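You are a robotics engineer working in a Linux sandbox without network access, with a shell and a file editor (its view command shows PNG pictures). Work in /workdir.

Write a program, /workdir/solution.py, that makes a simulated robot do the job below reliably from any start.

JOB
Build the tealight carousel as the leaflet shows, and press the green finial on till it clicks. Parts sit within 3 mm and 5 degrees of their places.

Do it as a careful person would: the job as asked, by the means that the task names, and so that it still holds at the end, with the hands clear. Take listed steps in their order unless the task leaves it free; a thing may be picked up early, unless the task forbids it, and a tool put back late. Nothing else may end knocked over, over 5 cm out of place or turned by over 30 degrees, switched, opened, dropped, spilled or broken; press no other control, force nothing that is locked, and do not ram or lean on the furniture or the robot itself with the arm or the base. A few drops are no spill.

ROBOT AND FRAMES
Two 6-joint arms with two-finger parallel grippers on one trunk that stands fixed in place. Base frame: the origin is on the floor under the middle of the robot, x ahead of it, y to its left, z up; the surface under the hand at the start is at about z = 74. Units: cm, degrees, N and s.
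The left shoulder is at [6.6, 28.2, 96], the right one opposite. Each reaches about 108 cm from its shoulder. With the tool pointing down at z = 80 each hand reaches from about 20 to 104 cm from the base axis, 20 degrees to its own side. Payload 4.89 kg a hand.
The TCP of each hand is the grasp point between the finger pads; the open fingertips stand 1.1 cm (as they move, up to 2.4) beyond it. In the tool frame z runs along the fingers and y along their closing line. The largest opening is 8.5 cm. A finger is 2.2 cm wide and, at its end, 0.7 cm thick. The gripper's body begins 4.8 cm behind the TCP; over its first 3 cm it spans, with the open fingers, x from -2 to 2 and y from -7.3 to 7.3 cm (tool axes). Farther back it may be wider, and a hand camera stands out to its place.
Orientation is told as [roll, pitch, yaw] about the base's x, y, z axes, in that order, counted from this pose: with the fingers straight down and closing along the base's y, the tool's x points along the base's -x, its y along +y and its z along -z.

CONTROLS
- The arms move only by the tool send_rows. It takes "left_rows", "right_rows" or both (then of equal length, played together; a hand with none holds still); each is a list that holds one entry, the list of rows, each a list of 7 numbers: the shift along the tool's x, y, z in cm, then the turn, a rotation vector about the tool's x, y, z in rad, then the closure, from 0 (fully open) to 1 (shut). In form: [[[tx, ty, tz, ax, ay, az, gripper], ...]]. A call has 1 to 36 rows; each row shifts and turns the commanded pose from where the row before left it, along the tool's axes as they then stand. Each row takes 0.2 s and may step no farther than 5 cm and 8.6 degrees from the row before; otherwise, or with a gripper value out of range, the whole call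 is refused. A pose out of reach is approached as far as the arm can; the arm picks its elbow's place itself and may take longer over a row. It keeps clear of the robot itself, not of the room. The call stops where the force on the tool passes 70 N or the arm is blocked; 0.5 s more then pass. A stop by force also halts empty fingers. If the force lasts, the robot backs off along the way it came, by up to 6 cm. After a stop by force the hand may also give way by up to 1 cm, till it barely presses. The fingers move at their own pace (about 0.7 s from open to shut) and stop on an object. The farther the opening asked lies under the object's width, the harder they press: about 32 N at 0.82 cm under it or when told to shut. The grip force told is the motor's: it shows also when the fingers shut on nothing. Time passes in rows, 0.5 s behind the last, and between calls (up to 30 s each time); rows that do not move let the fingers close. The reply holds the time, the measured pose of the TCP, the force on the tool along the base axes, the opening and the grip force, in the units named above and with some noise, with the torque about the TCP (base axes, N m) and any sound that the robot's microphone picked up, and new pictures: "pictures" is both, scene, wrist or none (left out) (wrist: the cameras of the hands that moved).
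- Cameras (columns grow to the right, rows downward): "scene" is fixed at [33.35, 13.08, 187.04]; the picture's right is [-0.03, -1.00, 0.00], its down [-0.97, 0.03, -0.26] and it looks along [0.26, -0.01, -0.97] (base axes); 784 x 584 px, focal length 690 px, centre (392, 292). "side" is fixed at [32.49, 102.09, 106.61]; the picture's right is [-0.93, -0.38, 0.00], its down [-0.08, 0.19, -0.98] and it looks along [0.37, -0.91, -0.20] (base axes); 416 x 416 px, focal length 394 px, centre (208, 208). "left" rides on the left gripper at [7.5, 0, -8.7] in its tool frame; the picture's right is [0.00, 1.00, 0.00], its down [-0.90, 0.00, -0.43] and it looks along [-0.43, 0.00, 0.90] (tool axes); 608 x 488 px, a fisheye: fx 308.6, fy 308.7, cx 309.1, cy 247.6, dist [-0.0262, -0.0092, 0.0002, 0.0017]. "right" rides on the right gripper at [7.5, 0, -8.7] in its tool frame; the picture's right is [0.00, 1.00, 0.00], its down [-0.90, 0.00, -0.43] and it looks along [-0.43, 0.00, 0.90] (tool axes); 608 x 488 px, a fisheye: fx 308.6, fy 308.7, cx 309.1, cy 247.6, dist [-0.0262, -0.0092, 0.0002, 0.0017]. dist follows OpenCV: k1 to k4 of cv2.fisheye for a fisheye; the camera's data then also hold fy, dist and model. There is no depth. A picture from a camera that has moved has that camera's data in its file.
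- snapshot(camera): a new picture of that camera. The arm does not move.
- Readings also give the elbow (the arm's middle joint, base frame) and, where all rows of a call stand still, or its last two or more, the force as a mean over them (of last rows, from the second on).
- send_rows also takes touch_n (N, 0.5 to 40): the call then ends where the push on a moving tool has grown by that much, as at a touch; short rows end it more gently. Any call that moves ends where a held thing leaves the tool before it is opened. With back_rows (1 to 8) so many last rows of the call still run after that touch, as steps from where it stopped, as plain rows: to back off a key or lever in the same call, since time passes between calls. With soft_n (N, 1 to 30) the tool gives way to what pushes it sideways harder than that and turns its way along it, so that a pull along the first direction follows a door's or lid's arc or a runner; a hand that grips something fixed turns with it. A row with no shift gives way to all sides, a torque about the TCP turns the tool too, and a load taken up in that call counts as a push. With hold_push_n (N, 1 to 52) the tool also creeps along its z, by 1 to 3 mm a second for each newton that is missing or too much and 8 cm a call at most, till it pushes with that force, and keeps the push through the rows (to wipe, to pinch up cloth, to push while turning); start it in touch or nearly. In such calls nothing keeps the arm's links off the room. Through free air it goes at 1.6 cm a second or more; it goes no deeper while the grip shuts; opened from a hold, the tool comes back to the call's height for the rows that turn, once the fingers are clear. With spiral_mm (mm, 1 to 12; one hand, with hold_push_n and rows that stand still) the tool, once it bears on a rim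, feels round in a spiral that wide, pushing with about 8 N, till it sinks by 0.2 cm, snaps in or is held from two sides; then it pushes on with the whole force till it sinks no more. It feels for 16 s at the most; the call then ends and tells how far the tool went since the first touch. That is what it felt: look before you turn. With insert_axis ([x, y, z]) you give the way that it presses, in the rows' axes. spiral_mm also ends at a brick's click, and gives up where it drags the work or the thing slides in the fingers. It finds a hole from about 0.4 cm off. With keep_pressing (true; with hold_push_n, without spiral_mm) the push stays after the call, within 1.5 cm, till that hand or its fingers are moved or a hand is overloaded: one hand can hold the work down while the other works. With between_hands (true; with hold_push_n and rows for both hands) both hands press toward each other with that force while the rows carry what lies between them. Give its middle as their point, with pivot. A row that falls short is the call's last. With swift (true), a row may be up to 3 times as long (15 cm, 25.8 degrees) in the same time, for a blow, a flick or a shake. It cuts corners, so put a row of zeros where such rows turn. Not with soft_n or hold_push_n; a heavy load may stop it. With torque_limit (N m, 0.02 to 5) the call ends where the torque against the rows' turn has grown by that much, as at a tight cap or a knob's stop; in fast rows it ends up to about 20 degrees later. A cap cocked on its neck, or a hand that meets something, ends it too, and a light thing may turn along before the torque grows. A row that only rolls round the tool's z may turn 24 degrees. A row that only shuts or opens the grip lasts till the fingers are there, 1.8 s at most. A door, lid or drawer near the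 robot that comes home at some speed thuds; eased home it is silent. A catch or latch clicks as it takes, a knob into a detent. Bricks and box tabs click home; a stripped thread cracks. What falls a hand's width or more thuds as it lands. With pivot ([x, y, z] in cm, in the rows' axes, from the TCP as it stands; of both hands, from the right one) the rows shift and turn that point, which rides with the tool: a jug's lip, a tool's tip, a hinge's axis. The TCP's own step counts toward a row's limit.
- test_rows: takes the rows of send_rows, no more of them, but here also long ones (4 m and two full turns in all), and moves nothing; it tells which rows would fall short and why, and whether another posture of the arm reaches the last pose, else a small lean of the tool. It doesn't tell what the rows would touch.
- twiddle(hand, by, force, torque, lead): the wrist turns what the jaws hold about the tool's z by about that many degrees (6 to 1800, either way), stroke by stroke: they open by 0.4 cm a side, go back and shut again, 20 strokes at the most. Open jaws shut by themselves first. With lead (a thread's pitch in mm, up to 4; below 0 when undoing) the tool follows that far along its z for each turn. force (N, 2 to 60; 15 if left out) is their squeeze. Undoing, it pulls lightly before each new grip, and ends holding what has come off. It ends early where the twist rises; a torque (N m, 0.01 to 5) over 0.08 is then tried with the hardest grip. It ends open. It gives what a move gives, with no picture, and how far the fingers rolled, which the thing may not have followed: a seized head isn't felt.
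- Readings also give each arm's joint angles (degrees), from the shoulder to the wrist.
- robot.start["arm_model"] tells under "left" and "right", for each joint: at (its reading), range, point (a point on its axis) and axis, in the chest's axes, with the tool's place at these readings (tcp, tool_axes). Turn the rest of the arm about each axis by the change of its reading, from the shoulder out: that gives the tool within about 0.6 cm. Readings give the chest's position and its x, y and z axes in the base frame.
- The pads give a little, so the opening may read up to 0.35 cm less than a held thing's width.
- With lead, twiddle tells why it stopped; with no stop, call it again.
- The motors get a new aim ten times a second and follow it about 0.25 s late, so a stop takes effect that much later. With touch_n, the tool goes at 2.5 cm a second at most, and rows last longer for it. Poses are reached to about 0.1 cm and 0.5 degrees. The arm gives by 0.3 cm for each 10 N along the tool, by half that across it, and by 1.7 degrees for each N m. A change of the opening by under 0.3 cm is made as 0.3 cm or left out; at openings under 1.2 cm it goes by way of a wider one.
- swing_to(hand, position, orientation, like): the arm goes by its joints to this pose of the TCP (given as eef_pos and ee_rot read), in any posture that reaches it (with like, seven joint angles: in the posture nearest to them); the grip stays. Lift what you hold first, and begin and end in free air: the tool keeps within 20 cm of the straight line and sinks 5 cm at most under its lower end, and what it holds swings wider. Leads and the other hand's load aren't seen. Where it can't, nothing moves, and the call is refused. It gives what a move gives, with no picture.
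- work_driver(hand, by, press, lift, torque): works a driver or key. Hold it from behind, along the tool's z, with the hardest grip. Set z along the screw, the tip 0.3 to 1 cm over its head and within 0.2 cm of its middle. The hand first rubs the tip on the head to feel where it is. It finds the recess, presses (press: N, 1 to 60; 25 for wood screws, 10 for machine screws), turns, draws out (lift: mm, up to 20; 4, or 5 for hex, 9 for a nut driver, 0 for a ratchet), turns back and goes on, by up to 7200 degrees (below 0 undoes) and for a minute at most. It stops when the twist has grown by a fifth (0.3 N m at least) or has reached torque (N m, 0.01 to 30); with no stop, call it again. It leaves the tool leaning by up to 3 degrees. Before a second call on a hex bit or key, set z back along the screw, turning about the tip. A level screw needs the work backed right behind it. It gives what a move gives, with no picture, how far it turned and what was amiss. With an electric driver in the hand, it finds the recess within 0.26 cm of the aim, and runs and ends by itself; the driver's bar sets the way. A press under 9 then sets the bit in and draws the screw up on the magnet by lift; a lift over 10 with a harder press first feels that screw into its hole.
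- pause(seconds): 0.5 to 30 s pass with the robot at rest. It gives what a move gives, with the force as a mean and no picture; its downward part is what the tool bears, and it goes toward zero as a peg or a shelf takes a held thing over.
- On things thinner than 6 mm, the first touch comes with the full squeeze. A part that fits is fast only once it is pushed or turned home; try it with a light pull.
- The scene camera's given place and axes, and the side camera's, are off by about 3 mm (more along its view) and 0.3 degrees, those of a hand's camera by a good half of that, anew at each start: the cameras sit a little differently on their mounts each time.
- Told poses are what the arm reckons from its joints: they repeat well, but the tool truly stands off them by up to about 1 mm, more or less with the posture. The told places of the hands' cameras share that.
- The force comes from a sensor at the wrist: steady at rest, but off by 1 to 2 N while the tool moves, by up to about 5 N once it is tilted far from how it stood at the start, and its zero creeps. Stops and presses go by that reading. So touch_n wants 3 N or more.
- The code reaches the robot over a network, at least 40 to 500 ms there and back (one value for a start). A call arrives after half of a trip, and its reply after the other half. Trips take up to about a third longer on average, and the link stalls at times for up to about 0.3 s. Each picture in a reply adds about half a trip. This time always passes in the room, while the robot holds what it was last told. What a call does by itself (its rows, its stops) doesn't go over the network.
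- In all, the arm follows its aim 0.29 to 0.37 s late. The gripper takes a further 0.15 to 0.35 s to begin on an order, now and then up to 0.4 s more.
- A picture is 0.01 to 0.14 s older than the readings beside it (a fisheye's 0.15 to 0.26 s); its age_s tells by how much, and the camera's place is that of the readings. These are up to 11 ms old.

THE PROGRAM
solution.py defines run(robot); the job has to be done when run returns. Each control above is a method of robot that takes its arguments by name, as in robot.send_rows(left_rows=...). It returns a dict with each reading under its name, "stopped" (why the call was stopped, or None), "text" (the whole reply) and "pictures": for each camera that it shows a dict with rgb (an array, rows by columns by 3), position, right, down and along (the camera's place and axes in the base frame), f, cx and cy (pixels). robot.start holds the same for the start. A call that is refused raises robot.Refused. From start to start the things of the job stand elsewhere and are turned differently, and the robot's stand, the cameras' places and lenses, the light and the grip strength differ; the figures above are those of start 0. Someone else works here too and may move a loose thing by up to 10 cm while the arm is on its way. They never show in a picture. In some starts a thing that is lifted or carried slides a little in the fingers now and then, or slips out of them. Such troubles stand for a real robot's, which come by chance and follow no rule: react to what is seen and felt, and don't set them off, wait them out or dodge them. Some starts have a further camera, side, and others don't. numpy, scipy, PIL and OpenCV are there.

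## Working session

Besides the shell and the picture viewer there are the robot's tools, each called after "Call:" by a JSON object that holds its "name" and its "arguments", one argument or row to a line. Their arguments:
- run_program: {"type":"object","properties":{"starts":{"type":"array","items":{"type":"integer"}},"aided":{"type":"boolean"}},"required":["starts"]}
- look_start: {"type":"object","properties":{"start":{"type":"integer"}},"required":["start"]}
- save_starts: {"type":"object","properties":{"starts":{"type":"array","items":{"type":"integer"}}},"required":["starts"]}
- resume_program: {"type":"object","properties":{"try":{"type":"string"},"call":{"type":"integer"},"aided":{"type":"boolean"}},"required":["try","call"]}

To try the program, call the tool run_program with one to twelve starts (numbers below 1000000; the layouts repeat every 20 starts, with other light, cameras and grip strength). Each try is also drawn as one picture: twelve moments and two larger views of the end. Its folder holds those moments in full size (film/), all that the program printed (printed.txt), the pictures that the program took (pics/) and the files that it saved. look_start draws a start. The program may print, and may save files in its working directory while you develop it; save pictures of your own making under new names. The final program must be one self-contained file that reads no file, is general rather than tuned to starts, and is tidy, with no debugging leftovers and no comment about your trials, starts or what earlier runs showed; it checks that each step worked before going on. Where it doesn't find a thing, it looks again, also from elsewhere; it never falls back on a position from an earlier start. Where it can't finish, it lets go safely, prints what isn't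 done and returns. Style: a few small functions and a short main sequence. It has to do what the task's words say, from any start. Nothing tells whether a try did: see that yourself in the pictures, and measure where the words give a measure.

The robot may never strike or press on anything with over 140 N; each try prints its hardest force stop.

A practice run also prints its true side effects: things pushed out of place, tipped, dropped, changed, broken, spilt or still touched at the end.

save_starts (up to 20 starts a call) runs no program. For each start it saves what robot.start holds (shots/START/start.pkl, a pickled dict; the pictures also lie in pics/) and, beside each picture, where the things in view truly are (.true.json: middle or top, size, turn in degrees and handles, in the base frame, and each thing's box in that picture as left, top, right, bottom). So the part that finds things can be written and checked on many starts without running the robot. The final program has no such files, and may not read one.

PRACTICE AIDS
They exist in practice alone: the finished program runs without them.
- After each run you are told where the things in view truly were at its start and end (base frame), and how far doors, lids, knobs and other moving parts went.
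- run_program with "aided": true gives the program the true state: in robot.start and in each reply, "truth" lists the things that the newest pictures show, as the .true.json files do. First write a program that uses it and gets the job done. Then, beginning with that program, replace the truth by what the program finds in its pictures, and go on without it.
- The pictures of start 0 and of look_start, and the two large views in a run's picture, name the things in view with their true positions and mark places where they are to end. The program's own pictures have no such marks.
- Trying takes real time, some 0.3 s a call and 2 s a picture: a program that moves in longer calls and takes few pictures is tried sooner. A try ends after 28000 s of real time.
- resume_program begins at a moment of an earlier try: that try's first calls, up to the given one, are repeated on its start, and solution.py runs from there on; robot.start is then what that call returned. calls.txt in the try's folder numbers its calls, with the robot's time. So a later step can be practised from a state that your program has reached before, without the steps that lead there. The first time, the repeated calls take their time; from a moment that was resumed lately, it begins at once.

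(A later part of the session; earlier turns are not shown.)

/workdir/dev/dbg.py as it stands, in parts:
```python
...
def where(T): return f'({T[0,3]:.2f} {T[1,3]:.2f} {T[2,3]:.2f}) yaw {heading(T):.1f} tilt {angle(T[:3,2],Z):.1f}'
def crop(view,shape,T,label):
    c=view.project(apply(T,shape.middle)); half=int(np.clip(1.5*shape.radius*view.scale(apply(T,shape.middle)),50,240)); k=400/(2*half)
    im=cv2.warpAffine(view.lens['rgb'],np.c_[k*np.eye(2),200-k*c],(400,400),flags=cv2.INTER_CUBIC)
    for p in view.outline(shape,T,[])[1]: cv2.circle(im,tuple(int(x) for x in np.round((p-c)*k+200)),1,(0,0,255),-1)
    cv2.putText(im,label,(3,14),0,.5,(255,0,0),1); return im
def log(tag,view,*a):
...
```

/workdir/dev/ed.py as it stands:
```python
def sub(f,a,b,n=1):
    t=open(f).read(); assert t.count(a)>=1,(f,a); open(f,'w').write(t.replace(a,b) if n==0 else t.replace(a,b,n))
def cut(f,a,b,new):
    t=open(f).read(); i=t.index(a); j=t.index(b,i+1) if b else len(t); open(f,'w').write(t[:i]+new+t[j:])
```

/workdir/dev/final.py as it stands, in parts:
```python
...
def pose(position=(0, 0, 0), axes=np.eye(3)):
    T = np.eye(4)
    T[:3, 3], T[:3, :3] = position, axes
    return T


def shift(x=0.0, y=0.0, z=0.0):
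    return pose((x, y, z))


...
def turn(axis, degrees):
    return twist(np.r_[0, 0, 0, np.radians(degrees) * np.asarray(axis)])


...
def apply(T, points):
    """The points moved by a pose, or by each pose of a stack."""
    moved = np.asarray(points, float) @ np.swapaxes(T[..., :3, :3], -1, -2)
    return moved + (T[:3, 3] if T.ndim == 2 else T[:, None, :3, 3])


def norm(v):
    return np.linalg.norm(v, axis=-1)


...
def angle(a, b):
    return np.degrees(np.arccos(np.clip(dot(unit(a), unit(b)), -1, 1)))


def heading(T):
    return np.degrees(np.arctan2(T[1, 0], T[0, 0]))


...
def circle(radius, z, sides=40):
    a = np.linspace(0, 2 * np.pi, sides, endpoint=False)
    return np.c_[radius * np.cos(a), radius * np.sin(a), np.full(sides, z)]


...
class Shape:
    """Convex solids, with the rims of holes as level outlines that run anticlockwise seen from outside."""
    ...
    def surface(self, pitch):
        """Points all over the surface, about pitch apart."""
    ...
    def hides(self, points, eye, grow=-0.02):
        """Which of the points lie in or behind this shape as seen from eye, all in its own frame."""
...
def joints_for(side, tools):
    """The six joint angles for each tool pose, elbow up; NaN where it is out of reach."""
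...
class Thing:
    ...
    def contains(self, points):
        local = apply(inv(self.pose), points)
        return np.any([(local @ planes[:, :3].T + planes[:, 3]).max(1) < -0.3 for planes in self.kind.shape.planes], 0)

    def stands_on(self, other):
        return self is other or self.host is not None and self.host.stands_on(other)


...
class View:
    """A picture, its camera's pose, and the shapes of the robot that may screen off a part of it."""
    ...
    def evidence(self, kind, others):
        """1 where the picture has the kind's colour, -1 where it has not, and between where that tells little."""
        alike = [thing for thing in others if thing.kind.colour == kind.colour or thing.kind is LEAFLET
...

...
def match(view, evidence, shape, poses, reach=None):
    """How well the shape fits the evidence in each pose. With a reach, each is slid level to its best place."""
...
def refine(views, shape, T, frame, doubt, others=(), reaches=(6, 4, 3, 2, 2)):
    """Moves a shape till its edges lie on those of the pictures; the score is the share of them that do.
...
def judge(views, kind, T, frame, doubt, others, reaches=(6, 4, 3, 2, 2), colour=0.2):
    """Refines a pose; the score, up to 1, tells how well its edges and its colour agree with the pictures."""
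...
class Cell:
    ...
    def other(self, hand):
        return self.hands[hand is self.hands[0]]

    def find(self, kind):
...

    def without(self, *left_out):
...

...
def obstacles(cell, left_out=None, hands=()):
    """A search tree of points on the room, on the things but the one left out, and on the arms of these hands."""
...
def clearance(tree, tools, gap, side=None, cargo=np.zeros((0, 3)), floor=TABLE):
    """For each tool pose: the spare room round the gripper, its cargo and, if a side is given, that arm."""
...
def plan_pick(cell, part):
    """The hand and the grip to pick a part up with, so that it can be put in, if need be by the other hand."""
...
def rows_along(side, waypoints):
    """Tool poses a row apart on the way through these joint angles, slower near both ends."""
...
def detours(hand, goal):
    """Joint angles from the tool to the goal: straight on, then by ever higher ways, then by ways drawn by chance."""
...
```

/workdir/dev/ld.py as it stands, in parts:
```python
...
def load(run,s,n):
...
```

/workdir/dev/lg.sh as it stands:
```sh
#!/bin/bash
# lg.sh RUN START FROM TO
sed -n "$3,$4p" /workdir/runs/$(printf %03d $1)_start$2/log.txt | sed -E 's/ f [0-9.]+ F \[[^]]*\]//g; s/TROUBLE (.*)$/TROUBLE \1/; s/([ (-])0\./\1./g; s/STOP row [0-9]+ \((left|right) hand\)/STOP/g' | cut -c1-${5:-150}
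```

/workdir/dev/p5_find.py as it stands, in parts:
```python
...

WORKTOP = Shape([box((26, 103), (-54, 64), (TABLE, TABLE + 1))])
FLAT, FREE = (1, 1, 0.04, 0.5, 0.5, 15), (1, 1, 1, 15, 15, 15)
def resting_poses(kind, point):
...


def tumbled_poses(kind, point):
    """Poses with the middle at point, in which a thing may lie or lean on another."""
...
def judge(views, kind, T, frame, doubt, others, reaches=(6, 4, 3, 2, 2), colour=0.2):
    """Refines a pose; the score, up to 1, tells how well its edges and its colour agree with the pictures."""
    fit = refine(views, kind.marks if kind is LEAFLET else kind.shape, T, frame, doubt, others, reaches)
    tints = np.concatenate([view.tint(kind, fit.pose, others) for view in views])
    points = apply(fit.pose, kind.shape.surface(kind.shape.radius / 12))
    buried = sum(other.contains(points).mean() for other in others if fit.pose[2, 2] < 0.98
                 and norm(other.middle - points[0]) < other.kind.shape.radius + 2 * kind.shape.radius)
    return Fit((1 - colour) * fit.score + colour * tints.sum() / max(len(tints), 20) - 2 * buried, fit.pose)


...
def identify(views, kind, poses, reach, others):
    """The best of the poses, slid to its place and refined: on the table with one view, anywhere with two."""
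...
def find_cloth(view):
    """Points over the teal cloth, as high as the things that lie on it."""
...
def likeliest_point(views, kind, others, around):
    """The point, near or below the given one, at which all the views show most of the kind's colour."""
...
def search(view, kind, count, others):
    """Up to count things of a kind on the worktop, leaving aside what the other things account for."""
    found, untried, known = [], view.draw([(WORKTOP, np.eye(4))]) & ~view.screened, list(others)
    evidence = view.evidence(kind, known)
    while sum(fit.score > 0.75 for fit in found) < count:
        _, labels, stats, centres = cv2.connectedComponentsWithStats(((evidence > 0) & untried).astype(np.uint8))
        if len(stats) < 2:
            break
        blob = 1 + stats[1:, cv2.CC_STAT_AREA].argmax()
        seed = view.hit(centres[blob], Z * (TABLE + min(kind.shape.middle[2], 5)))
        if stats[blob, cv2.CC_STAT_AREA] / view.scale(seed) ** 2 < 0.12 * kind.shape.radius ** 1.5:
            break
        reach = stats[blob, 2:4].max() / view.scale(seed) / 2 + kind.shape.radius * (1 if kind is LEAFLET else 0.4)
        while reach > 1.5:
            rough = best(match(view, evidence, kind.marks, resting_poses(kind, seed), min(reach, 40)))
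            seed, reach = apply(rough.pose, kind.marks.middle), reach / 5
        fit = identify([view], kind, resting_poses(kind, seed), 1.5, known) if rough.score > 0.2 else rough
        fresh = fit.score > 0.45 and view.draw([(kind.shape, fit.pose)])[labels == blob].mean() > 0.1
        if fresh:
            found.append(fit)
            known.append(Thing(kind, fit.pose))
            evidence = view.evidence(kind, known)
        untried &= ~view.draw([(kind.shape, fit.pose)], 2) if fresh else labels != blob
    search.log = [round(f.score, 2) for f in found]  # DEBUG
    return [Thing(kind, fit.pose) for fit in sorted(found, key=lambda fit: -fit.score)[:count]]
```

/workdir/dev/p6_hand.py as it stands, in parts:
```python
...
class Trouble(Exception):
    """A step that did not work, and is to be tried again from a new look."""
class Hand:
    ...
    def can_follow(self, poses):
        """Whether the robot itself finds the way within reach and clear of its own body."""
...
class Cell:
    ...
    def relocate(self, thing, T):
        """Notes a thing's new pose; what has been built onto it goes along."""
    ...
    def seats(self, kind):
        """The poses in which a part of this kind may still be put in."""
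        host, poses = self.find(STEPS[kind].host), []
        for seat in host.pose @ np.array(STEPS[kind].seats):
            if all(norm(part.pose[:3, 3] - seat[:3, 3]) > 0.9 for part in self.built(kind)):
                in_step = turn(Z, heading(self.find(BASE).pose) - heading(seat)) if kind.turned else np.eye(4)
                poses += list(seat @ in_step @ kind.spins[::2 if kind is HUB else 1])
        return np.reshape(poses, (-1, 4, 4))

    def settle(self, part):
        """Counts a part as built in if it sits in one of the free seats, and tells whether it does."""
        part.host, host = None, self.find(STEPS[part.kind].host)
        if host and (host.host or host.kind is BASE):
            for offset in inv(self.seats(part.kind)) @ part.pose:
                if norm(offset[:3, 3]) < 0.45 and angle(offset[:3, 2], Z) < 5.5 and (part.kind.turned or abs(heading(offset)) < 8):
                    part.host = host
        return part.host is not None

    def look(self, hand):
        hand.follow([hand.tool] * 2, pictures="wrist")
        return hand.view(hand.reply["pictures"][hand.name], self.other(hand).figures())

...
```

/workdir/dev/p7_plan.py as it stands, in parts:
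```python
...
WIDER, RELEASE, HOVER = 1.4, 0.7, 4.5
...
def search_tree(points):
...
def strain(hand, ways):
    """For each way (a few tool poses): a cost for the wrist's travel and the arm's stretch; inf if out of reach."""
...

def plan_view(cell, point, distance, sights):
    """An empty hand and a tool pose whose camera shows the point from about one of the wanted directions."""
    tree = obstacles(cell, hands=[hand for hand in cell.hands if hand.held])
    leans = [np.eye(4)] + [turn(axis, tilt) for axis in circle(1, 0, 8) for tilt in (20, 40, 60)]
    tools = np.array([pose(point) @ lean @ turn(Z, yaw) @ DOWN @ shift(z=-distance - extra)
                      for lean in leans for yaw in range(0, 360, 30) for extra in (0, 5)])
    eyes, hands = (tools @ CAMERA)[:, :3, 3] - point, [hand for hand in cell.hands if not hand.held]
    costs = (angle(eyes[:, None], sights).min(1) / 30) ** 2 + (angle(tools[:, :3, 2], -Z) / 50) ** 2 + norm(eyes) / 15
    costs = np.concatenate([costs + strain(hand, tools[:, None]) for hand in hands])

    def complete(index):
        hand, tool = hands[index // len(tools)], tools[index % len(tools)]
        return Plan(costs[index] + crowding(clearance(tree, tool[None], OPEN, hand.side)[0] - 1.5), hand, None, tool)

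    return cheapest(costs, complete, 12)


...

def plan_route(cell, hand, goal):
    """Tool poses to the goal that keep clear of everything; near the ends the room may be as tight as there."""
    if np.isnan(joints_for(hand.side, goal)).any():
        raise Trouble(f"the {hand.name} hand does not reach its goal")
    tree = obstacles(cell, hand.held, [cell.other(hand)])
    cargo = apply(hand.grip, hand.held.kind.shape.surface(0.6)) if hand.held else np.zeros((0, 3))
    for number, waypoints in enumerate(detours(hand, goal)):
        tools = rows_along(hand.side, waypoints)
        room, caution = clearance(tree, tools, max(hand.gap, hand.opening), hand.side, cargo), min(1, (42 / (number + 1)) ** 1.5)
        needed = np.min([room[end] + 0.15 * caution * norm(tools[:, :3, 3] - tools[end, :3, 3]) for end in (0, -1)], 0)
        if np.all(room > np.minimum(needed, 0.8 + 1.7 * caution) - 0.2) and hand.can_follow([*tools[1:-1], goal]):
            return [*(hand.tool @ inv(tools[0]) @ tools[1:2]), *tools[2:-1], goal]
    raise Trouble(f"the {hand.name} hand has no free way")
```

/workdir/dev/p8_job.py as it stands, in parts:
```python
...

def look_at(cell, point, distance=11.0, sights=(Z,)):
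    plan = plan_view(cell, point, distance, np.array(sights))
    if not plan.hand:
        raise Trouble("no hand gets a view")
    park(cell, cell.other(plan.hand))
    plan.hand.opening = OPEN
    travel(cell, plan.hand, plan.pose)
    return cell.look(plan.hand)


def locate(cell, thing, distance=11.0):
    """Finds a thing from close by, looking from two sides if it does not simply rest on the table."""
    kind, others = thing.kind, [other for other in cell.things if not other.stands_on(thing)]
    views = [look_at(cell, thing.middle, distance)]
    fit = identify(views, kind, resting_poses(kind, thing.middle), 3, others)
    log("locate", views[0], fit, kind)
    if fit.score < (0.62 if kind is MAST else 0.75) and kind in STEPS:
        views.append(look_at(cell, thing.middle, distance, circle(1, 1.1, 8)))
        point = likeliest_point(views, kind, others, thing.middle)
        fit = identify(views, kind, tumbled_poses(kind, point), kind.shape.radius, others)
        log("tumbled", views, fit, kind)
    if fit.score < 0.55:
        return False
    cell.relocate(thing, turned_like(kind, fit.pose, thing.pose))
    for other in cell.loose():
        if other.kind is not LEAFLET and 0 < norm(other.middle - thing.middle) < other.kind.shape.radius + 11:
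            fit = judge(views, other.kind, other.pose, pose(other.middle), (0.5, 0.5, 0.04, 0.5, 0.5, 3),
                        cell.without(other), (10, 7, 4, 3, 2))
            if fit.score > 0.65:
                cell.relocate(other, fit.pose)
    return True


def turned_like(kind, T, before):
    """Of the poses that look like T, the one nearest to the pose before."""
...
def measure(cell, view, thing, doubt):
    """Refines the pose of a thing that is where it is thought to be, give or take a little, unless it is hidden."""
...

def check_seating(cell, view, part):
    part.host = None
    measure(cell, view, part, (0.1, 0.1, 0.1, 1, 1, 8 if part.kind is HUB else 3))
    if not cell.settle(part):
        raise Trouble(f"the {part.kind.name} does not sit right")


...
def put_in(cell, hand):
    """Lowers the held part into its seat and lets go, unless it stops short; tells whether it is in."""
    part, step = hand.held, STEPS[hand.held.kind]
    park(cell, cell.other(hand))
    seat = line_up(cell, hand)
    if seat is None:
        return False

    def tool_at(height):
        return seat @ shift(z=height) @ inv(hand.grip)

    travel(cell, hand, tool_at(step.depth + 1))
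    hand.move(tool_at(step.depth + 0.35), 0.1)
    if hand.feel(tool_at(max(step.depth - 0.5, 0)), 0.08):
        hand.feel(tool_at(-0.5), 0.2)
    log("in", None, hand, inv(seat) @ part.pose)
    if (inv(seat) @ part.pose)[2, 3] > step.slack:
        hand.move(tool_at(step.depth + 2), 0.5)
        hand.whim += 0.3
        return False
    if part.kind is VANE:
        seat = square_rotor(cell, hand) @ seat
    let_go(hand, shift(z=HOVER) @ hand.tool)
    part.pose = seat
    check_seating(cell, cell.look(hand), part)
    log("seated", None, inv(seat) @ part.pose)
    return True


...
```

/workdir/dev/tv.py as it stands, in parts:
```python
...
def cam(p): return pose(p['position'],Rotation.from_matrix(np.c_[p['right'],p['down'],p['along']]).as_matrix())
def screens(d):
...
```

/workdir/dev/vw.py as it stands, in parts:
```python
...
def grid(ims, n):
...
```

View /workdir/v/ov.png

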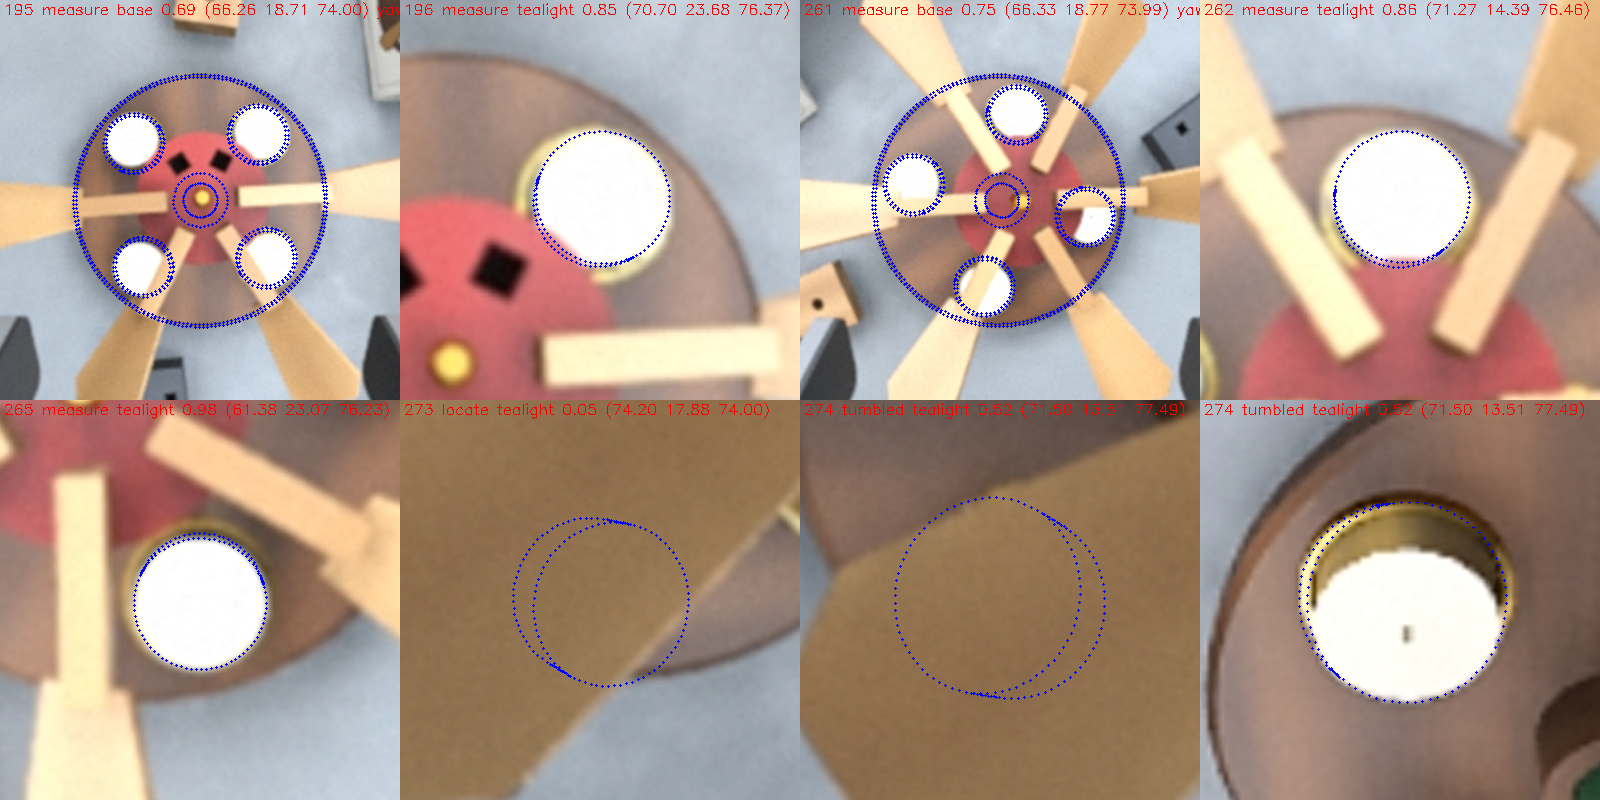

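```bash
cd /workdir/dev; cat > t12.py <<'E'
from ld import *
import time
cell,view,hand=load(12,11,258)
for h in cell.hands: h.can_follow=lambda p:True
part=cell.find(FINIAL); part.pose=pose([87.53,16.24,74.84])@turn(Z,126)@turn(Y,89.7)
import p5_find
fit=identify([view],FINIAL,resting_poses(FINIAL,part.middle),3,cell.without(part)); part.pose=fit.pose; print(fit.score,part.middle,cell.wall)
print(hand.name,hand.tool.round(2),hand.joints)
p=plan_pick(cell,part); print(p.cost,p.hand.name,p.grip.width)
goal=part.pose@p.grip.tool@shift(z=-HOVER); print(goal.round(2),joints_for(1,goal))
p.hand.opening=p.grip.width+WIDER
tree=obstacles(cell,None,[cell.other(hand)])
print('ends',clearance(tree,np.array([hand.tool,goal]),8.5,1),clearance(tree,np.array([hand.tool,goal]),3.2,1))
for n,w in enumerate(detours(hand,goal)):
    tools=rows_along(1,w); room=clearance(tree,tools,8.5,1)
    if n<30 or room.min()>0: print(n,len(tools),room.min().round(2),room.argmin(),room[[0,-1]])
E
python t12.py; grep -n "test_rows" ../runs/012_start11/calls.txt | sed -n '1,3p' | cut -c1-200; grep -c test_rows ../runs/012_start11/calls.txt; awk '$2>1383 && $2<1392' ../runs/012_start11/calls.txt | cut -c1-100 | head
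```

```text
0.9197702592038375 [88.59 14.91 74.85] 100.0
left [[ 0.82 -0.51  0.24 84.56]
 [-0.46 -0.85 -0.24 18.88]
 [ 0.33  0.09 -0.94 90.01]
 [ 0.    0.    0.    1.  ]] [  3.   42.4  73.7 131.3  76.7 154.7]
8.495920941261353 left 1.78
[[-0.61  0.78  0.17 86.5 ]
 [ 0.75  0.63 -0.2  17.51]
 [-0.26  0.   -0.96 81.17]
 [ 0.    0.    0.    1.  ]] [[  4.59  52.62  66.61 129.87  78.99 -45.45]]
ends [2.02 0.68] [2.01 1.82]
0 34 -0.8 26 [2.01 0.68]
1 37 -0.68 13 [2.01 0.68]
2 40 0.43 36 [2.01 0.68]
3 39 -0.27 35 [2.01 0.68]
4 41 0.43 37 [2.01 0.68]
5 40 -0.38 36 [2.01 0.68]
6 42 0.43 38 [2.01 0.68]
7 43 -0.37 39 [2.01 0.68]
8 43 0.43 39 [2.01 0.68]
9 46 -0.44 43 [2.01 0.68]
10 46 0.44 42 [2.01 0.68]
11 51 -0.49 48 [2.01 0.68]
12 51 0.43 47 [2.01 0.68]
13 59 0.59 56 [2.01 0.68]
14 58 0.44 54 [2.01 0.68]
15 58 -3.31 53 [2.01 0.68]
16 40 -0.81 36 [2.01 0.68]
17 41 -0.69 34 [2.01 0.68]
18 41 -0.59 38 [2.01 0.68]
19 40 -0.69 31 [2.01 0.68]
20 40 -0.75 35 [2.01 0.68]
21 40 -0.76 33 [2.01 0.68]
22 48 -0.65 44 [2.01 0.68]
23 41 0.04 20 [2.01 0.68]
24 47 -0.8 43 [2.01 0.68]
25 43 0.68 42 [2.01 0.68]
26 41 -2.35 19 [2.01 0.68]
27 40 -4.87 21 [2.01 0.68]
28 48 -0.63 44 [2.01 0.68]
29 58 -0.69 52 [2.01 0.68]
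38 46 0.31 42 [2.01 0.68]
53 40 0.27 37 [2.01 0.68]
100 50 0.66 48 [2.01 0.68]
117 53 0.47 50 [2.01 0.68]
118 38 0.18 35 [2.01 0.68]
124 47 0.14 44 [2.01 0.68]
132 42 0.44 38 [2.01 0.68]
2:2 1.7 s test_rows
4:4 5.6 s test_rows
7:7 17.8 s test_rows
225
582 1383.4 s test_rows
583 1386.8 s send_rows
584 1388.5 s send_rows
```

```bash
cd /workdir/dev; cat ed.py; cat tv.py | head -40; ./lg.sh 12 6 1 22 140; ./lg.sh 12 7 60 70 120;  ./lg.sh 12 12 52 60 120
```

```text
def sub(f,a,b,n=1):
    t=open(f).read(); assert t.count(a)>=1,(f,a); open(f,'w').write(t.replace(a,b) if n==0 else t.replace(a,b,n))
def cut(f,a,b,new):
    t=open(f).read(); i=t.index(a); j=t.index(b,i+1) if b else len(t); open(f,'w').write(t[:i]+new+t[j:])
from p5_find import *
import pickle, json, sys, time, vw
from base import rpy
np.set_printoptions(precision=2,suppress=True,linewidth=200)
BALLS={r:Shape([lathe((.4*r,-.92*r),(.92*r,-.4*r),(.92*r,.4*r),(.4*r,.92*r),sides=10)]) for r in set(BALL_RADII)}
def cam(p): return pose(p['position'],Rotation.from_matrix(np.c_[p['right'],p['down'],p['along']]).as_matrix())
def screens(d):
    out=[]
    for h,s in SIDES.items():
        T=pose(d[h+'_eef_pos'],rpy(*d[h+'_ee_rot'])); out+=[(sh,T) for sh in gripper(8.5)]
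        out+=[(BALLS[r],pose(c)) for r,c in zip(BALL_RADII,arm_at(s,joints_for(s,T))[1][0])]
    return out
def overlay(v,things,k=2):
    im=cv2.resize(v.lens['rgb'],None,fx=k,fy=k,interpolation=cv2.INTER_CUBIC)
    for t in things:
        for p in v.outline(t.kind.shape,t.pose,[])[1]: cv2.circle(im,(int((p[0]+.5)*k),int((p[1]+.5)*k)),0,(0,0,255),-1)
    return im
ORDER=[(BASE,1),(LEAFLET,1),(BLOCK,1),(HOLDER,1),(MAST,1),(HUB,1),(FINIAL,1),(TEALIGHT,4),(VANE,6),(SPINDLE,1)]
if __name__=='__main__':
  for s in map(int,sys.argv[1:]):
    d=pickle.load(open(f'../shots/{s}/start.pkl','rb')); p=d['pictures']['scene']; v=View(p,cam(p),screens(d))
    tr=json.load(open(f'../shots/{s}/pics/000_scene.true.json'))['things']
    things=[]; t0=time.time(); line=f'{s}:'
    for kind,n in ORDER:
        f=search(v,kind,n,things); things+=f
        c=[np.array(t['centre']) for t in tr if t['name'].split()[-1]==kind.name and t['name']!='mast holder']
        e=[round(float(min(norm(t.middle-x) for t in f)),1) if f else None for x in c]
        line+=f' {kind.name[:4]}{[float(x) for x in search.log]}'+(f'e{e}' if any(x is None or x>1.2 for x in e) else '')
    print(line.replace('0.','.').replace(', ',' '),round(time.time()-t0,1))
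    vw.save(f's{s}.png',overlay(v,things))
1 moved []
2 survey {}
3 locate base .93 (69.11 15.92 74.00) yaw 87.5 tilt .1
4 install tealight 0 t=23.5
5 locate tealight .95 (54.36 11.72 73.98) yaw -1.9 tilt .1
6 pick .9 left w 3.8 final True tilt 0 in-part 0 at [54. 12. 74.]
7 measure tealight .85 (54.36 11.72 74.07) yaw -1.9 tilt .5 d [-.01  .01  .09]
8 taken left t=40.3 gap 3.8 err -.06 .01 -.08 | -.1 -.1 -.4
9 measure base .18 (69.05 15.91 74.03) yaw 88.0 tilt .3 d [-.05 -.02  .01]
10 TROUBLE left t=47.0 gap 3.8 at [67.  8. 83.] right t=10.0 gap 8.52 at [ 33. -58. 106.] the base is not where it was  
11 moved [('base', array([69.1, 15.9, 76. ])), ('block', array([69.1, 34.3, 75.3])), ('mast', array([69. , 37.2, 79.8]))]
12 survey {}
13 TROUBLE left t=47.0 gap 3.8 at [67.  8. 83.] right t=10.0 gap 8.52 at [ 33. -58. 106.] the right hand has no free way  
14 down left t=64.6 gap 3.8 STOP: touch  
15 install tealight 0 t=68.2
16 locate tealight .95 (60.18 34.19 74.12) yaw .6 tilt .4
17 pick 1.0 left w 3.8 final True tilt 10 in-part 10 at [60. 34. 74.]
18 measure tealight .93 (60.18 34.24 74.14) yaw -.4 tilt .6 d [-.01  .05  .02]
19 taken left t=84.9 gap 3.76 err -.00 -.11 .10 | .2 .0 -.1
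20 measure base .11 (72.16 23.21 74.00) yaw 88.0 tilt .1 d [ .16 -.08 -.  ]
21 TROUBLE left t=92.6 gap 3.76 at [80. 15. 83.] right t=10.0 gap 8.52 at [ 33. -58. 106.] the base is not where it was  
22 down left t=102.2 gap 3.76 
60 seated .01 -.04 .05 | .9 -.9 -.1
61 install mast 0 t=239.0
62 locate mast .46 (76.84 26.98 74.00) yaw 11.7 tilt 1.5
63 tumbled mast .71 (76.42 28.24 73.88) yaw -45.2 tilt 1.8
64 pick .3 left w 2.2 final True tilt 2 in-part 0 at [76. 28. 74.]
65 measure mast .41 (76.32 28.19 73.87) yaw -44.2 tilt 1.5 d [-.06 -.03 -.01]
66 TROUBLE left t=251.4 gap 3.55 at [76. 28. 89.] right t=228.8 gap 8.51 at [ 33. -58. 106.] the mast is not where it wa
67 measure base .93 (60.01 10.64 73.99) yaw 8.6 tilt .1 d [ .02  .04 -.02]
68 measure tealight .87 (65.31 6.74 75.85) yaw -7.1 tilt 3.0 d [ .01 -.   -.06]
69 measure tealight .98 (56.18 5.30 75.90) yaw -17.9 tilt 1.1 d [ .05  .02 -.05]
70 measure tealight .91 (63.91 15.97 75.92) yaw -18.5 tilt 2.4 d [-.    .02 -.06]
52 install mast 0 t=240.6
53 locate mast .69 (69.93 32.30 73.99) yaw 15.0 tilt 1.5
54 pick .3 left w 2.2 final True tilt 1 in-part 0 at [70. 32. 74.]
55 measure mast .36 (69.87 32.05 73.99) yaw 13.8 tilt .8 d [ .02 -.17  .  ]
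56 TROUBLE left t=248.8 gap 3.6 at [70. 32. 89.] right t=229.1 gap 8.52 at [ 33. -58. 106.] the mast is not where it was
57 measure base .89 (61.71 8.49 74.06) yaw 14.6 tilt .2 d [-.03  .01  .  ]
58 measure tealight .86 (67.38 5.14 76.06) yaw -32.3 tilt 3.3 d [ .01 -.03  .13]
59 measure tealight .91 (65.03 14.23 76.15) yaw -14.5 tilt 2.4 d [-.01 -.09  .19]
60 measure tealight .97 (55.98 11.79 75.93) yaw -18.2 tilt .7 d [-.01 -.04  .  ]
```

```bash
cd /workdir/dev; cat > t13.py <<'E'
from ld import *
from dbg import crop, where
from vw import grid
ims=[]
for run,s,n in [(12,7,62),(12,12,53),(12,8,None),(12,9,None),(12,11,None)]:
    if n is None: n=int([l for l in open(f'../runs/{run:03d}_start{s}/log.txt') if ' locate mast' in l][0].split()[0])
    cell,view,hand=load(run,s,n); m=cell.find(MAST); others=cell.without(m)
    ev=view.evidence(MAST,others)
    for rest in (0,1):
        g=match(view,ev,MAST.marks,[resting_poses(MAST,m.middle)[rest]],3)[0]
        f=judge([view],MAST,g.pose,pose(apply(g.pose,MAST.shape.middle)),FLAT,others,colour=0.5)
        r=refine([view],MAST.shape,g.pose,pose(apply(g.pose,MAST.shape.middle)),FLAT,others)
        print(s,rest,round(g.score,2),round(f.score,2),round(r.score,2),where(f.pose),cell.find(BLOCK).middle)
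        if s in(7,12): ims.append(crop(view,MAST.shape,f.pose,f'{s} {rest}')[...,::-1])
cv2.imwrite('/workdir/v/ov.png',grid(ims,4))
E
python t13.py; python - <<'E'
import json
for s in (7,12,8,9,11):
    tr=json.load(open(f'/workdir/shots/{s}/pics/000_scene.true.json'))['things']
    print(s,[(t['name'],t['centre']) for t in tr if 'mast' in t['name'] or 'block' in t['name']])
E
```

```text
7 0 0.61 0.75 0.74 (76.43 27.80 74.03) yaw 0.0 tilt 0.1 [75.9  25.02 75.2 ]
7 1 0.59 0.52 0.53 (76.76 26.97 74.60) yaw 0.3 tilt 1.9 [75.9  25.02 75.2 ]
12 0 0.68 0.75 0.74 (69.60 32.22 74.01) yaw -16.3 tilt 0.3 [69.78 29.46 75.17]
12 1 0.64 0.74 0.78 (69.58 32.20 74.59) yaw 13.9 tilt 0.5 [69.78 29.46 75.17]
8 0 0.61 0.73 0.69 (74.25 41.30 74.01) yaw 0.0 tilt 0.1 [72.85 38.85 75.25]
8 1 0.58 0.57 0.54 (74.17 41.31 74.58) yaw 0.0 tilt 0.1 [72.85 38.85 75.25]
9 0 0.63 0.74 0.68 (74.54 35.47 74.02) yaw -0.1 tilt 0.1 [73.96 32.65 75.16]
9 1 0.61 0.68 0.69 (74.53 35.49 74.51) yaw 0.2 tilt 0.1 [73.96 32.65 75.16]
11 0 0.61 0.75 0.71 (67.84 40.39 74.03) yaw 39.2 tilt 1.4 [67.5  37.82 75.18]
11 1 0.59 0.72 0.87 (67.87 40.41 74.59) yaw 16.8 tilt 1.3 [67.5  37.82 75.18]
7 [('green mast', [76.4, 27.8, 80.3])]
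12 [('green mast', [69.7, 32.3, 80.3])]
8 [('green mast', [74.2, 41.3, 80.3])]
9 [('green mast', [74.6, 35.5, 80.3])]
11 [('green mast', [67.9, 40.7, 80.3])]
```

View /workdir/v/ov.png

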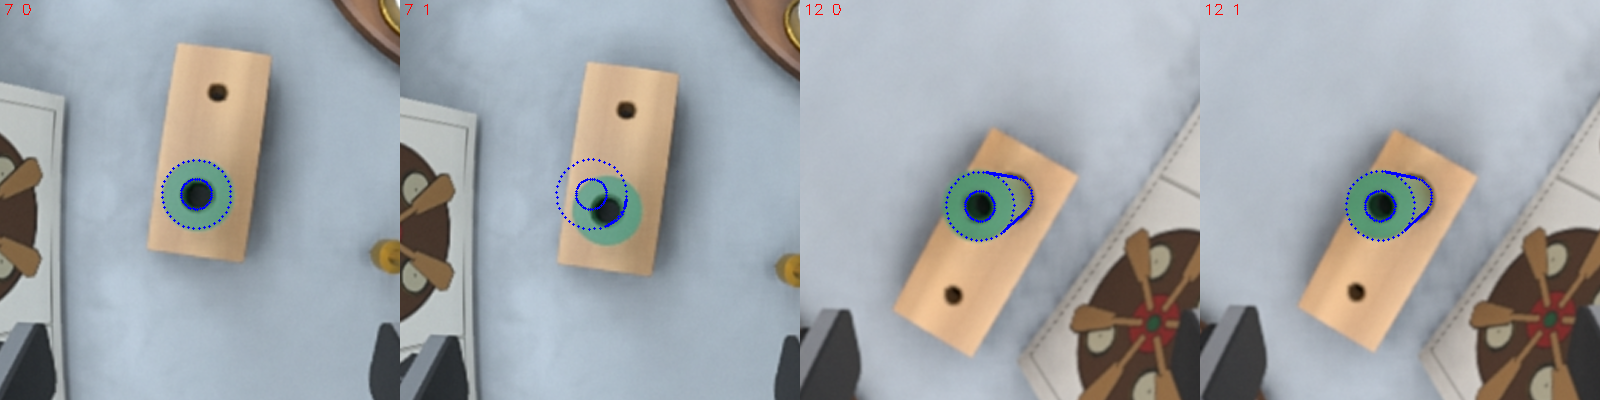

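```bash
cd /workdir/dev; python - <<'E'
from ed import *
# judge: nothing stands on the table inside another thing
sub('p5_find.py','''    buried = sum(other.contains(points).mean() for other in others if fit.pose[2, 2] < 0.98
                 and norm(other.middle - points[0]) < other.kind.shape.radius + 2 * kind.shape.radius)
''','''    if fit.pose[2, 2] > 0.98:  # An upright thing may stand in a hole, but no hole goes down to the table.
        points = [fit.pose[:3, 3] + 0.4 * Z] if fit.pose[2, 3] < TABLE + 0.3 else []
    buried = sum(other.contains(points).mean() for other in others
                 if len(points) and norm(other.middle - points[0]) < other.kind.shape.radius + 2 * kind.shape.radius)
''')
sub('p5_find.py','''    search.log = [round(f.score, 2) for f in found]  # DEBUG\n''','')
# settle: the height is the seat's
cut('p6_hand.py','    def settle(self, part):','    def look(self, hand):','''    def settle(self, part):
        """Counts a part as built in if it sits in one of the free seats, and tells whether it does."""
        part.host = None
        for offset in inv(self.seats(part.kind)) @ part.pose:
            if norm(offset[:3, 3]) < 0.45 and angle(offset[:3, 2], Z) < 5.5 and (part.kind.turned or abs(heading(offset)) < 8):
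                part.host, part.pose = self.find(STEPS[part.kind].host), shift(z=-offset[2, 3]) @ part.pose
                break
        return part.host is not None

''')
sub('p6_hand.py','''        for seat in host.pose @ np.array(STEPS[kind].seats):
''','''        for seat in host.pose @ np.array(STEPS[kind].seats) if host and (host.host or host.kind is BASE) else ():
''')
# views that nothing screens off
sub('p7_plan.py','''def plan_view(cell, point, distance, sights):
    """An empty hand and a tool pose whose camera shows the point from about one of the wanted directions."""''','''def plan_view(cell, point, distance, sights, screens):
    """An empty hand and a tool pose whose camera shows the point past the screens, from about one of the sights."""''')
sub('p7_plan.py','''    costs = np.concatenate([costs + strain(hand, tools[:, None]) for hand in hands])

    def complete(index):
        hand, tool = hands''','''    for thing, grow in itertools.product(screens, (0, 0.8)):
        costs += 2 * thing.kind.shape.hides(apply(inv(thing.pose), point + eyes), apply(inv(thing.pose), point + Z), grow)
    costs = np.concatenate([costs + strain(hand, tools[:, None]) for hand in hands])

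    def complete(index):
        hand, tool = hands''')
cut('p7_plan.py','def plan_route(cell, hand, goal):',None,'''def routes(cell, hand, goal):
    """Tool poses to the goal: first ways with ample room, which may shrink toward the ends, then tighter ones."""
    tree, tight = obstacles(cell, hand.held, [cell.other(hand)]), []
    cargo = apply(hand.grip, hand.held.kind.shape.surface(0.6)) if hand.held else np.zeros((0, 3))
    for number, waypoints in enumerate(detours(hand, goal)):
        tools = rows_along(hand.side, waypoints)
        room = clearance(tree, tools, hand.width if hand.held else hand.opening, hand.side, cargo)
        room[:7] = np.minimum(room[:7], clearance(tree, tools[:7], hand.gap))
        caution = min(1, (42 / (number + 1)) ** 1.5)
        needed = np.min([room[end] + 0.15 * caution * norm(tools[:, :3, 3] - tools[end, :3, 3]) for end in (0, -1)], 0)
        if np.all(room > np.minimum(needed, 0.8 + 1.7 * caution) - 0.2):
            yield tools
        elif np.all(room > np.minimum(needed, 0.3) - 0.2):
            tight.append((np.exp(-room).sum(), number, tools))
    yield from (tools for _, _, tools in sorted(tight))


def plan_route(cell, hand, goal):
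    if np.isnan(joints_for(hand.side, goal)).any():
        raise Trouble(f"the {hand.name} hand does not reach its goal")
    for tools in routes(cell, hand, goal):
        if hand.can_follow([*tools[1:-1], goal]):
            return [*(hand.tool @ inv(tools[0]) @ tools[1:2]), *tools[2:-1], goal]
    raise Trouble(f"the {hand.name} hand has no free way")
''')
sub('p8_job.py','''def look_at(cell, point, distance=11.0, sights=(Z,)):
    plan = plan_view(cell, point, distance, np.array(sights))''','''def look_at(cell, point, distance, sights=(Z,), screens=()):
    plan = plan_view(cell, point, distance, np.array(sights), screens)''')
cut('p8_job.py','    kind, others = thing.kind, [other for other in cell.things if not other.stands_on(thing)]','    cell.relocate(thing, turned_like(kind, fit.pose','''    kind, others = thing.kind, [other for other in cell.things if not other.stands_on(thing)]
    views = [look_at(cell, thing.middle, distance, circle(1, 1.8, 12) if kind is MAST else [Z], others)]
    poses = list(resting_poses(kind, thing.middle))
    if kind in STEPS:
        poses += [seat for seat in cell.seats(kind) if norm(apply(seat, kind.shape.middle) - thing.middle) < 3]
    fit = identify(views, kind, poses, 3, others)
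    log("locate", views[0], fit, kind)
    if fit.score < 0.72 and kind in STEPS:
        aside = [sight for sight in circle(1, 1.1, 12) if angle(sight, views[0].eye - thing.middle) > 35]
        views.append(look_at(cell, thing.middle, distance, aside, others))
        point = likeliest_point(views, kind, others, thing.middle)
        fit = identify(views, kind, tumbled_poses(kind, point), kind.shape.radius, others)
        log("tumbled", views, fit, kind)
    if fit.score < 0.55:
        return False
''')
sub('p8_job.py','''def check_seating(cell, view, part):
    part.host = None
    measure(cell, view, part, (0.1, 0.1, 0.1, 1, 1, 8 if part.kind is HUB else 3))''','''def check_seating(cell, view, part, height, tilt):
    """Measures a part that should be in its seat, with so much doubt about its height and its tilt."""
    part.host = None
    measure(cell, view, part, (0.1, 0.1, height, tilt, tilt, 8 if part.kind is HUB else 3))''')
sub('p8_job.py','check_seating(cell, cell.look(hand), part)','check_seating(cell, cell.look(hand), part, 0.1, 1)')
sub('p8_job.py','            check_seating(cell, view, part)','            check_seating(cell, view, part, 0.02, 0.2)')
E
cat > t14.py <<'E'
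from ld import *
import json
from tv import cam, screens
for s in range(20):
    d=pickle.load(open(f'../shots/{s}/start.pkl','rb')); p=d['pictures']['scene']; v=View(p,cam(p),screens(d))
    tr=json.load(open(f'../shots/{s}/pics/000_scene.true.json'))['things']
    cloth=find_cloth(v); 
    tree=search_tree(np.vstack([cloth,KEEP_OFF.surface(1.2)]))
    ds=sorted((round(float(tree.query(t['centre'])[0]),1),t['name'],t['centre']) for t in tr if t['name'].split()[-1] in K)
    print(s,len(cloth)//4,cloth.min(0)[:2] if len(cloth) else '',cloth.max(0)[:2] if len(cloth) else '',ds[0])
E
python t14.py
```

```text
0 35 [ 32. -50.] [ 47. -47.] (14.8, 'wooden vane', [48.6, -32.6, 75.1])
1 118 [ 30. -60.] [ 52. -53.] (7.9, 'wooden vane', [73.4, -40.1, 75.1])
2 0   (13.3, 'wooden vane', [55.6, -34.7, 75.1])
3 125 [ 32. -59.] [ 53. -43.] (14.9, 'wooden vane', [81.8, -34.3, 75.1])
4 147 [ 31. -60.] [ 51. -43.] (10.6, 'wooden vane', [76.5, -37.4, 75.1])
5 28 [ 32. -60.] [ 39. -53.] (8.3, 'wooden vane', [82.6, -43.0, 75.1])
6 12 [ 32. -45.] [ 37. -44.] (10.8, 'wooden vane', [63.9, -37.2, 75.1])
7 68 [ 46. -60.] [ 52. -47.] (10.9, 'wooden vane', [71.3, -37.1, 75.1])
8 65 [ 31. -46.] [ 49. -43.] (21.0, 'wooden vane', [74.0, -27.0, 75.1])
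9 127 [ 37. -55.] [ 58. -47.] (9.4, 'wooden vane', [57.5, -37.7, 75.1])
10 7 [ 42. -60.] [ 52. -59.] (7.2, 'wooden vane', [74.0, -40.8, 75.1])
11 196 [ 27. -58.] [ 48. -38.] (14.3, 'wooden vane', [64.7, -33.7, 75.1])
12 51 [ 26. -55.] [ 35. -48.] (16.3, 'wooden vane', [35.3, -4.9, 75.1])
13 4 [ 26. -56.] [ 27. -55.] (13.8, 'wooden vane', [70.5, -34.2, 75.1])
14 91 [ 35. -49.] [ 53. -42.] (8.7, 'green finial', [55.6, -34.6, 74.9])
15 36 [ 37. -46.] [ 46. -41.] (11.4, 'wooden vane', [44.6, -29.6, 75.1])
16 0   (15.5, 'wooden vane', [57.9, -32.5, 75.1])
17 74 [ 35. -53.] [ 48. -47.] (6.3, 'wooden vane', [67.1, -41.7, 75.1])
18 134 [ 36. -60.] [ 52. -48.] (11.0, 'green finial', [84.9, -41.5, 74.9])
19 0   (8.7, 'red hub', [75.7, -39.3, 75.3])
```

```bash
cd /workdir/dev; python - <<'E'
from ed import *
sub('p5_find.py','WORKTOP = Shape([box((26, 103), (-54, 64), (TABLE, TABLE + 1))])','WORKTOP = Shape([box((26, 103), (-37, 64), (TABLE, TABLE + 1)), box((56, 103), (-52, -37), (TABLE, TABLE + 1))])')
sub('p8_job.py','''    if fit.score < 0.55:
        return False
''','''    if fit.score < 0.6:
        return False
''')
sub('tv.py',"{[float(x) for x in search.log]}","")
E
grep -c "slipped" ../runs/0{09,10,12}*/printed.txt | tr '\n' ' ' | sed 's/..\/runs\///g; s/\/printed.txt//g'; python tv.py $(seq 0 19) | sed 's/ base//; s/ leaf//; s/ bloc//; s/ hold//'; cat ../solution.py
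```

```text
009_start0:1 009_start1:0 009_start2:0 009_start3:0 009_start4:0 009_start5:2 010_start10:0 010_start2:0 010_start3:3 010_start5:1 010_start6:1 010_start9:0 012_start11:5 012_start12:0 012_start6:1 012_start7:0 012_start8:0 012_start9:0 0: maste[None] hub fini teal vane spin 5.6
1: mast hub fini teal vanee[.6 9.9 .2 .5 .3 .4] spin 6.1
2: mast hub fini teale[.8 11.2 .7 .8] vane spin 5.3
3: mast hub fini teal vane spin 6.7
4: mast hub fini teal vane spin 5.1
5: mast hub fini teal vane spin 4.4
6: mast hub fini teal vane spin 4.8
7: maste[1.5] hub fini teal vane spin 5.7
8: mast hub fini teal vanee[.3 .3 .4 15.0 .2 .3] spin 6.1
9: mast hub fini teal vane spin 6.3
10: mast hub fini teal vanee[11.0 .2 .4 15.2 .3 .3] spin 5.3
11: mast hub fini teal vane spin 5.9
12: mast hub fini teal vane spin 5.4
13:e[3.2] mast hube[2.5] fini teal vane spin 5.1
14: mast hub fini teal vanee[.8 .7 .6 .6 6.3 .6] spin 6.6
15: maste[None] hub fini teal vanee[1.1 1.0 1.4 1.0 .9 23.8] spin 5.6
16: mast hub fini teale[8.6 .3 .3 .3] vanee[.3 8.5 .8 .3 .3 .3] spin 5.7
17:e[1.6]e[1.3] mast hube[1.4] finie[1.3] teale[2.0 1.7 1.6 1.9] vanee[1.2 1.3 1.2 1.2 1.4 1.3] spine[1.6] 6.2
18: mast hub fini teal vane spin 5.9
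19: mast hub fini teal vanee[.9 .9 .9 .8 .8 12.4] spin 5.8
import sys; sys.path.insert(0,'/workdir/dev')
from p8_job import *
```

```bash
cd /workdir/dev; cat > t15.py <<'E'
from ld import *
import json,sys
for run,s in [(9,0),(9,1),(10,2),(10,3),(9,4),(10,5),(12,6),(12,7),(12,8),(12,9),(10,10),(12,11),(12,12)]:
    n=int([l for l in open(f'../runs/{run:03d}_start{s}/log.txt') if ' survey' in l][0].split()[0])
    cell,v,_=load(run,s,n)
    tr=json.load(open(f'../shots/{s}/pics/000_scene.true.json'))['things']
    things=[]; line=f'{s}:'
    for kind,n in STOCK.items():
        f=search(v,kind,n,things); things+=f
        c=[np.array(t['centre']) for t in tr if t['name'].split()[-1]==kind.name and t['name']!='mast holder']
        e=[round(float(min(norm(t.middle-x) for t in f)),1) if f else None for x in c]
        line+=(f' {kind.name} {e}' if any(x is None or x>1.2 for x in e) else '')+(f' mast z {f[0].pose[2,3]:.1f}' if kind is MAST and f else '')
    print(line)
E
python t15.py
```

```text
0: mast z 74.6
1: mast z 74.6 vane [0.6, 9.9, 0.2, 0.5, 0.3, 0.4]
2: mast z 74.6
3: mast z 74.6
4: mast z 74.6
5: mast z 74.6
6: mast z 74.6
7: mast [1.4] mast z 74.6
8: mast z 74.6
9: mast z 74.6
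10: mast z 74.6
11: mast z 74.6
12: mast z 74.6
```

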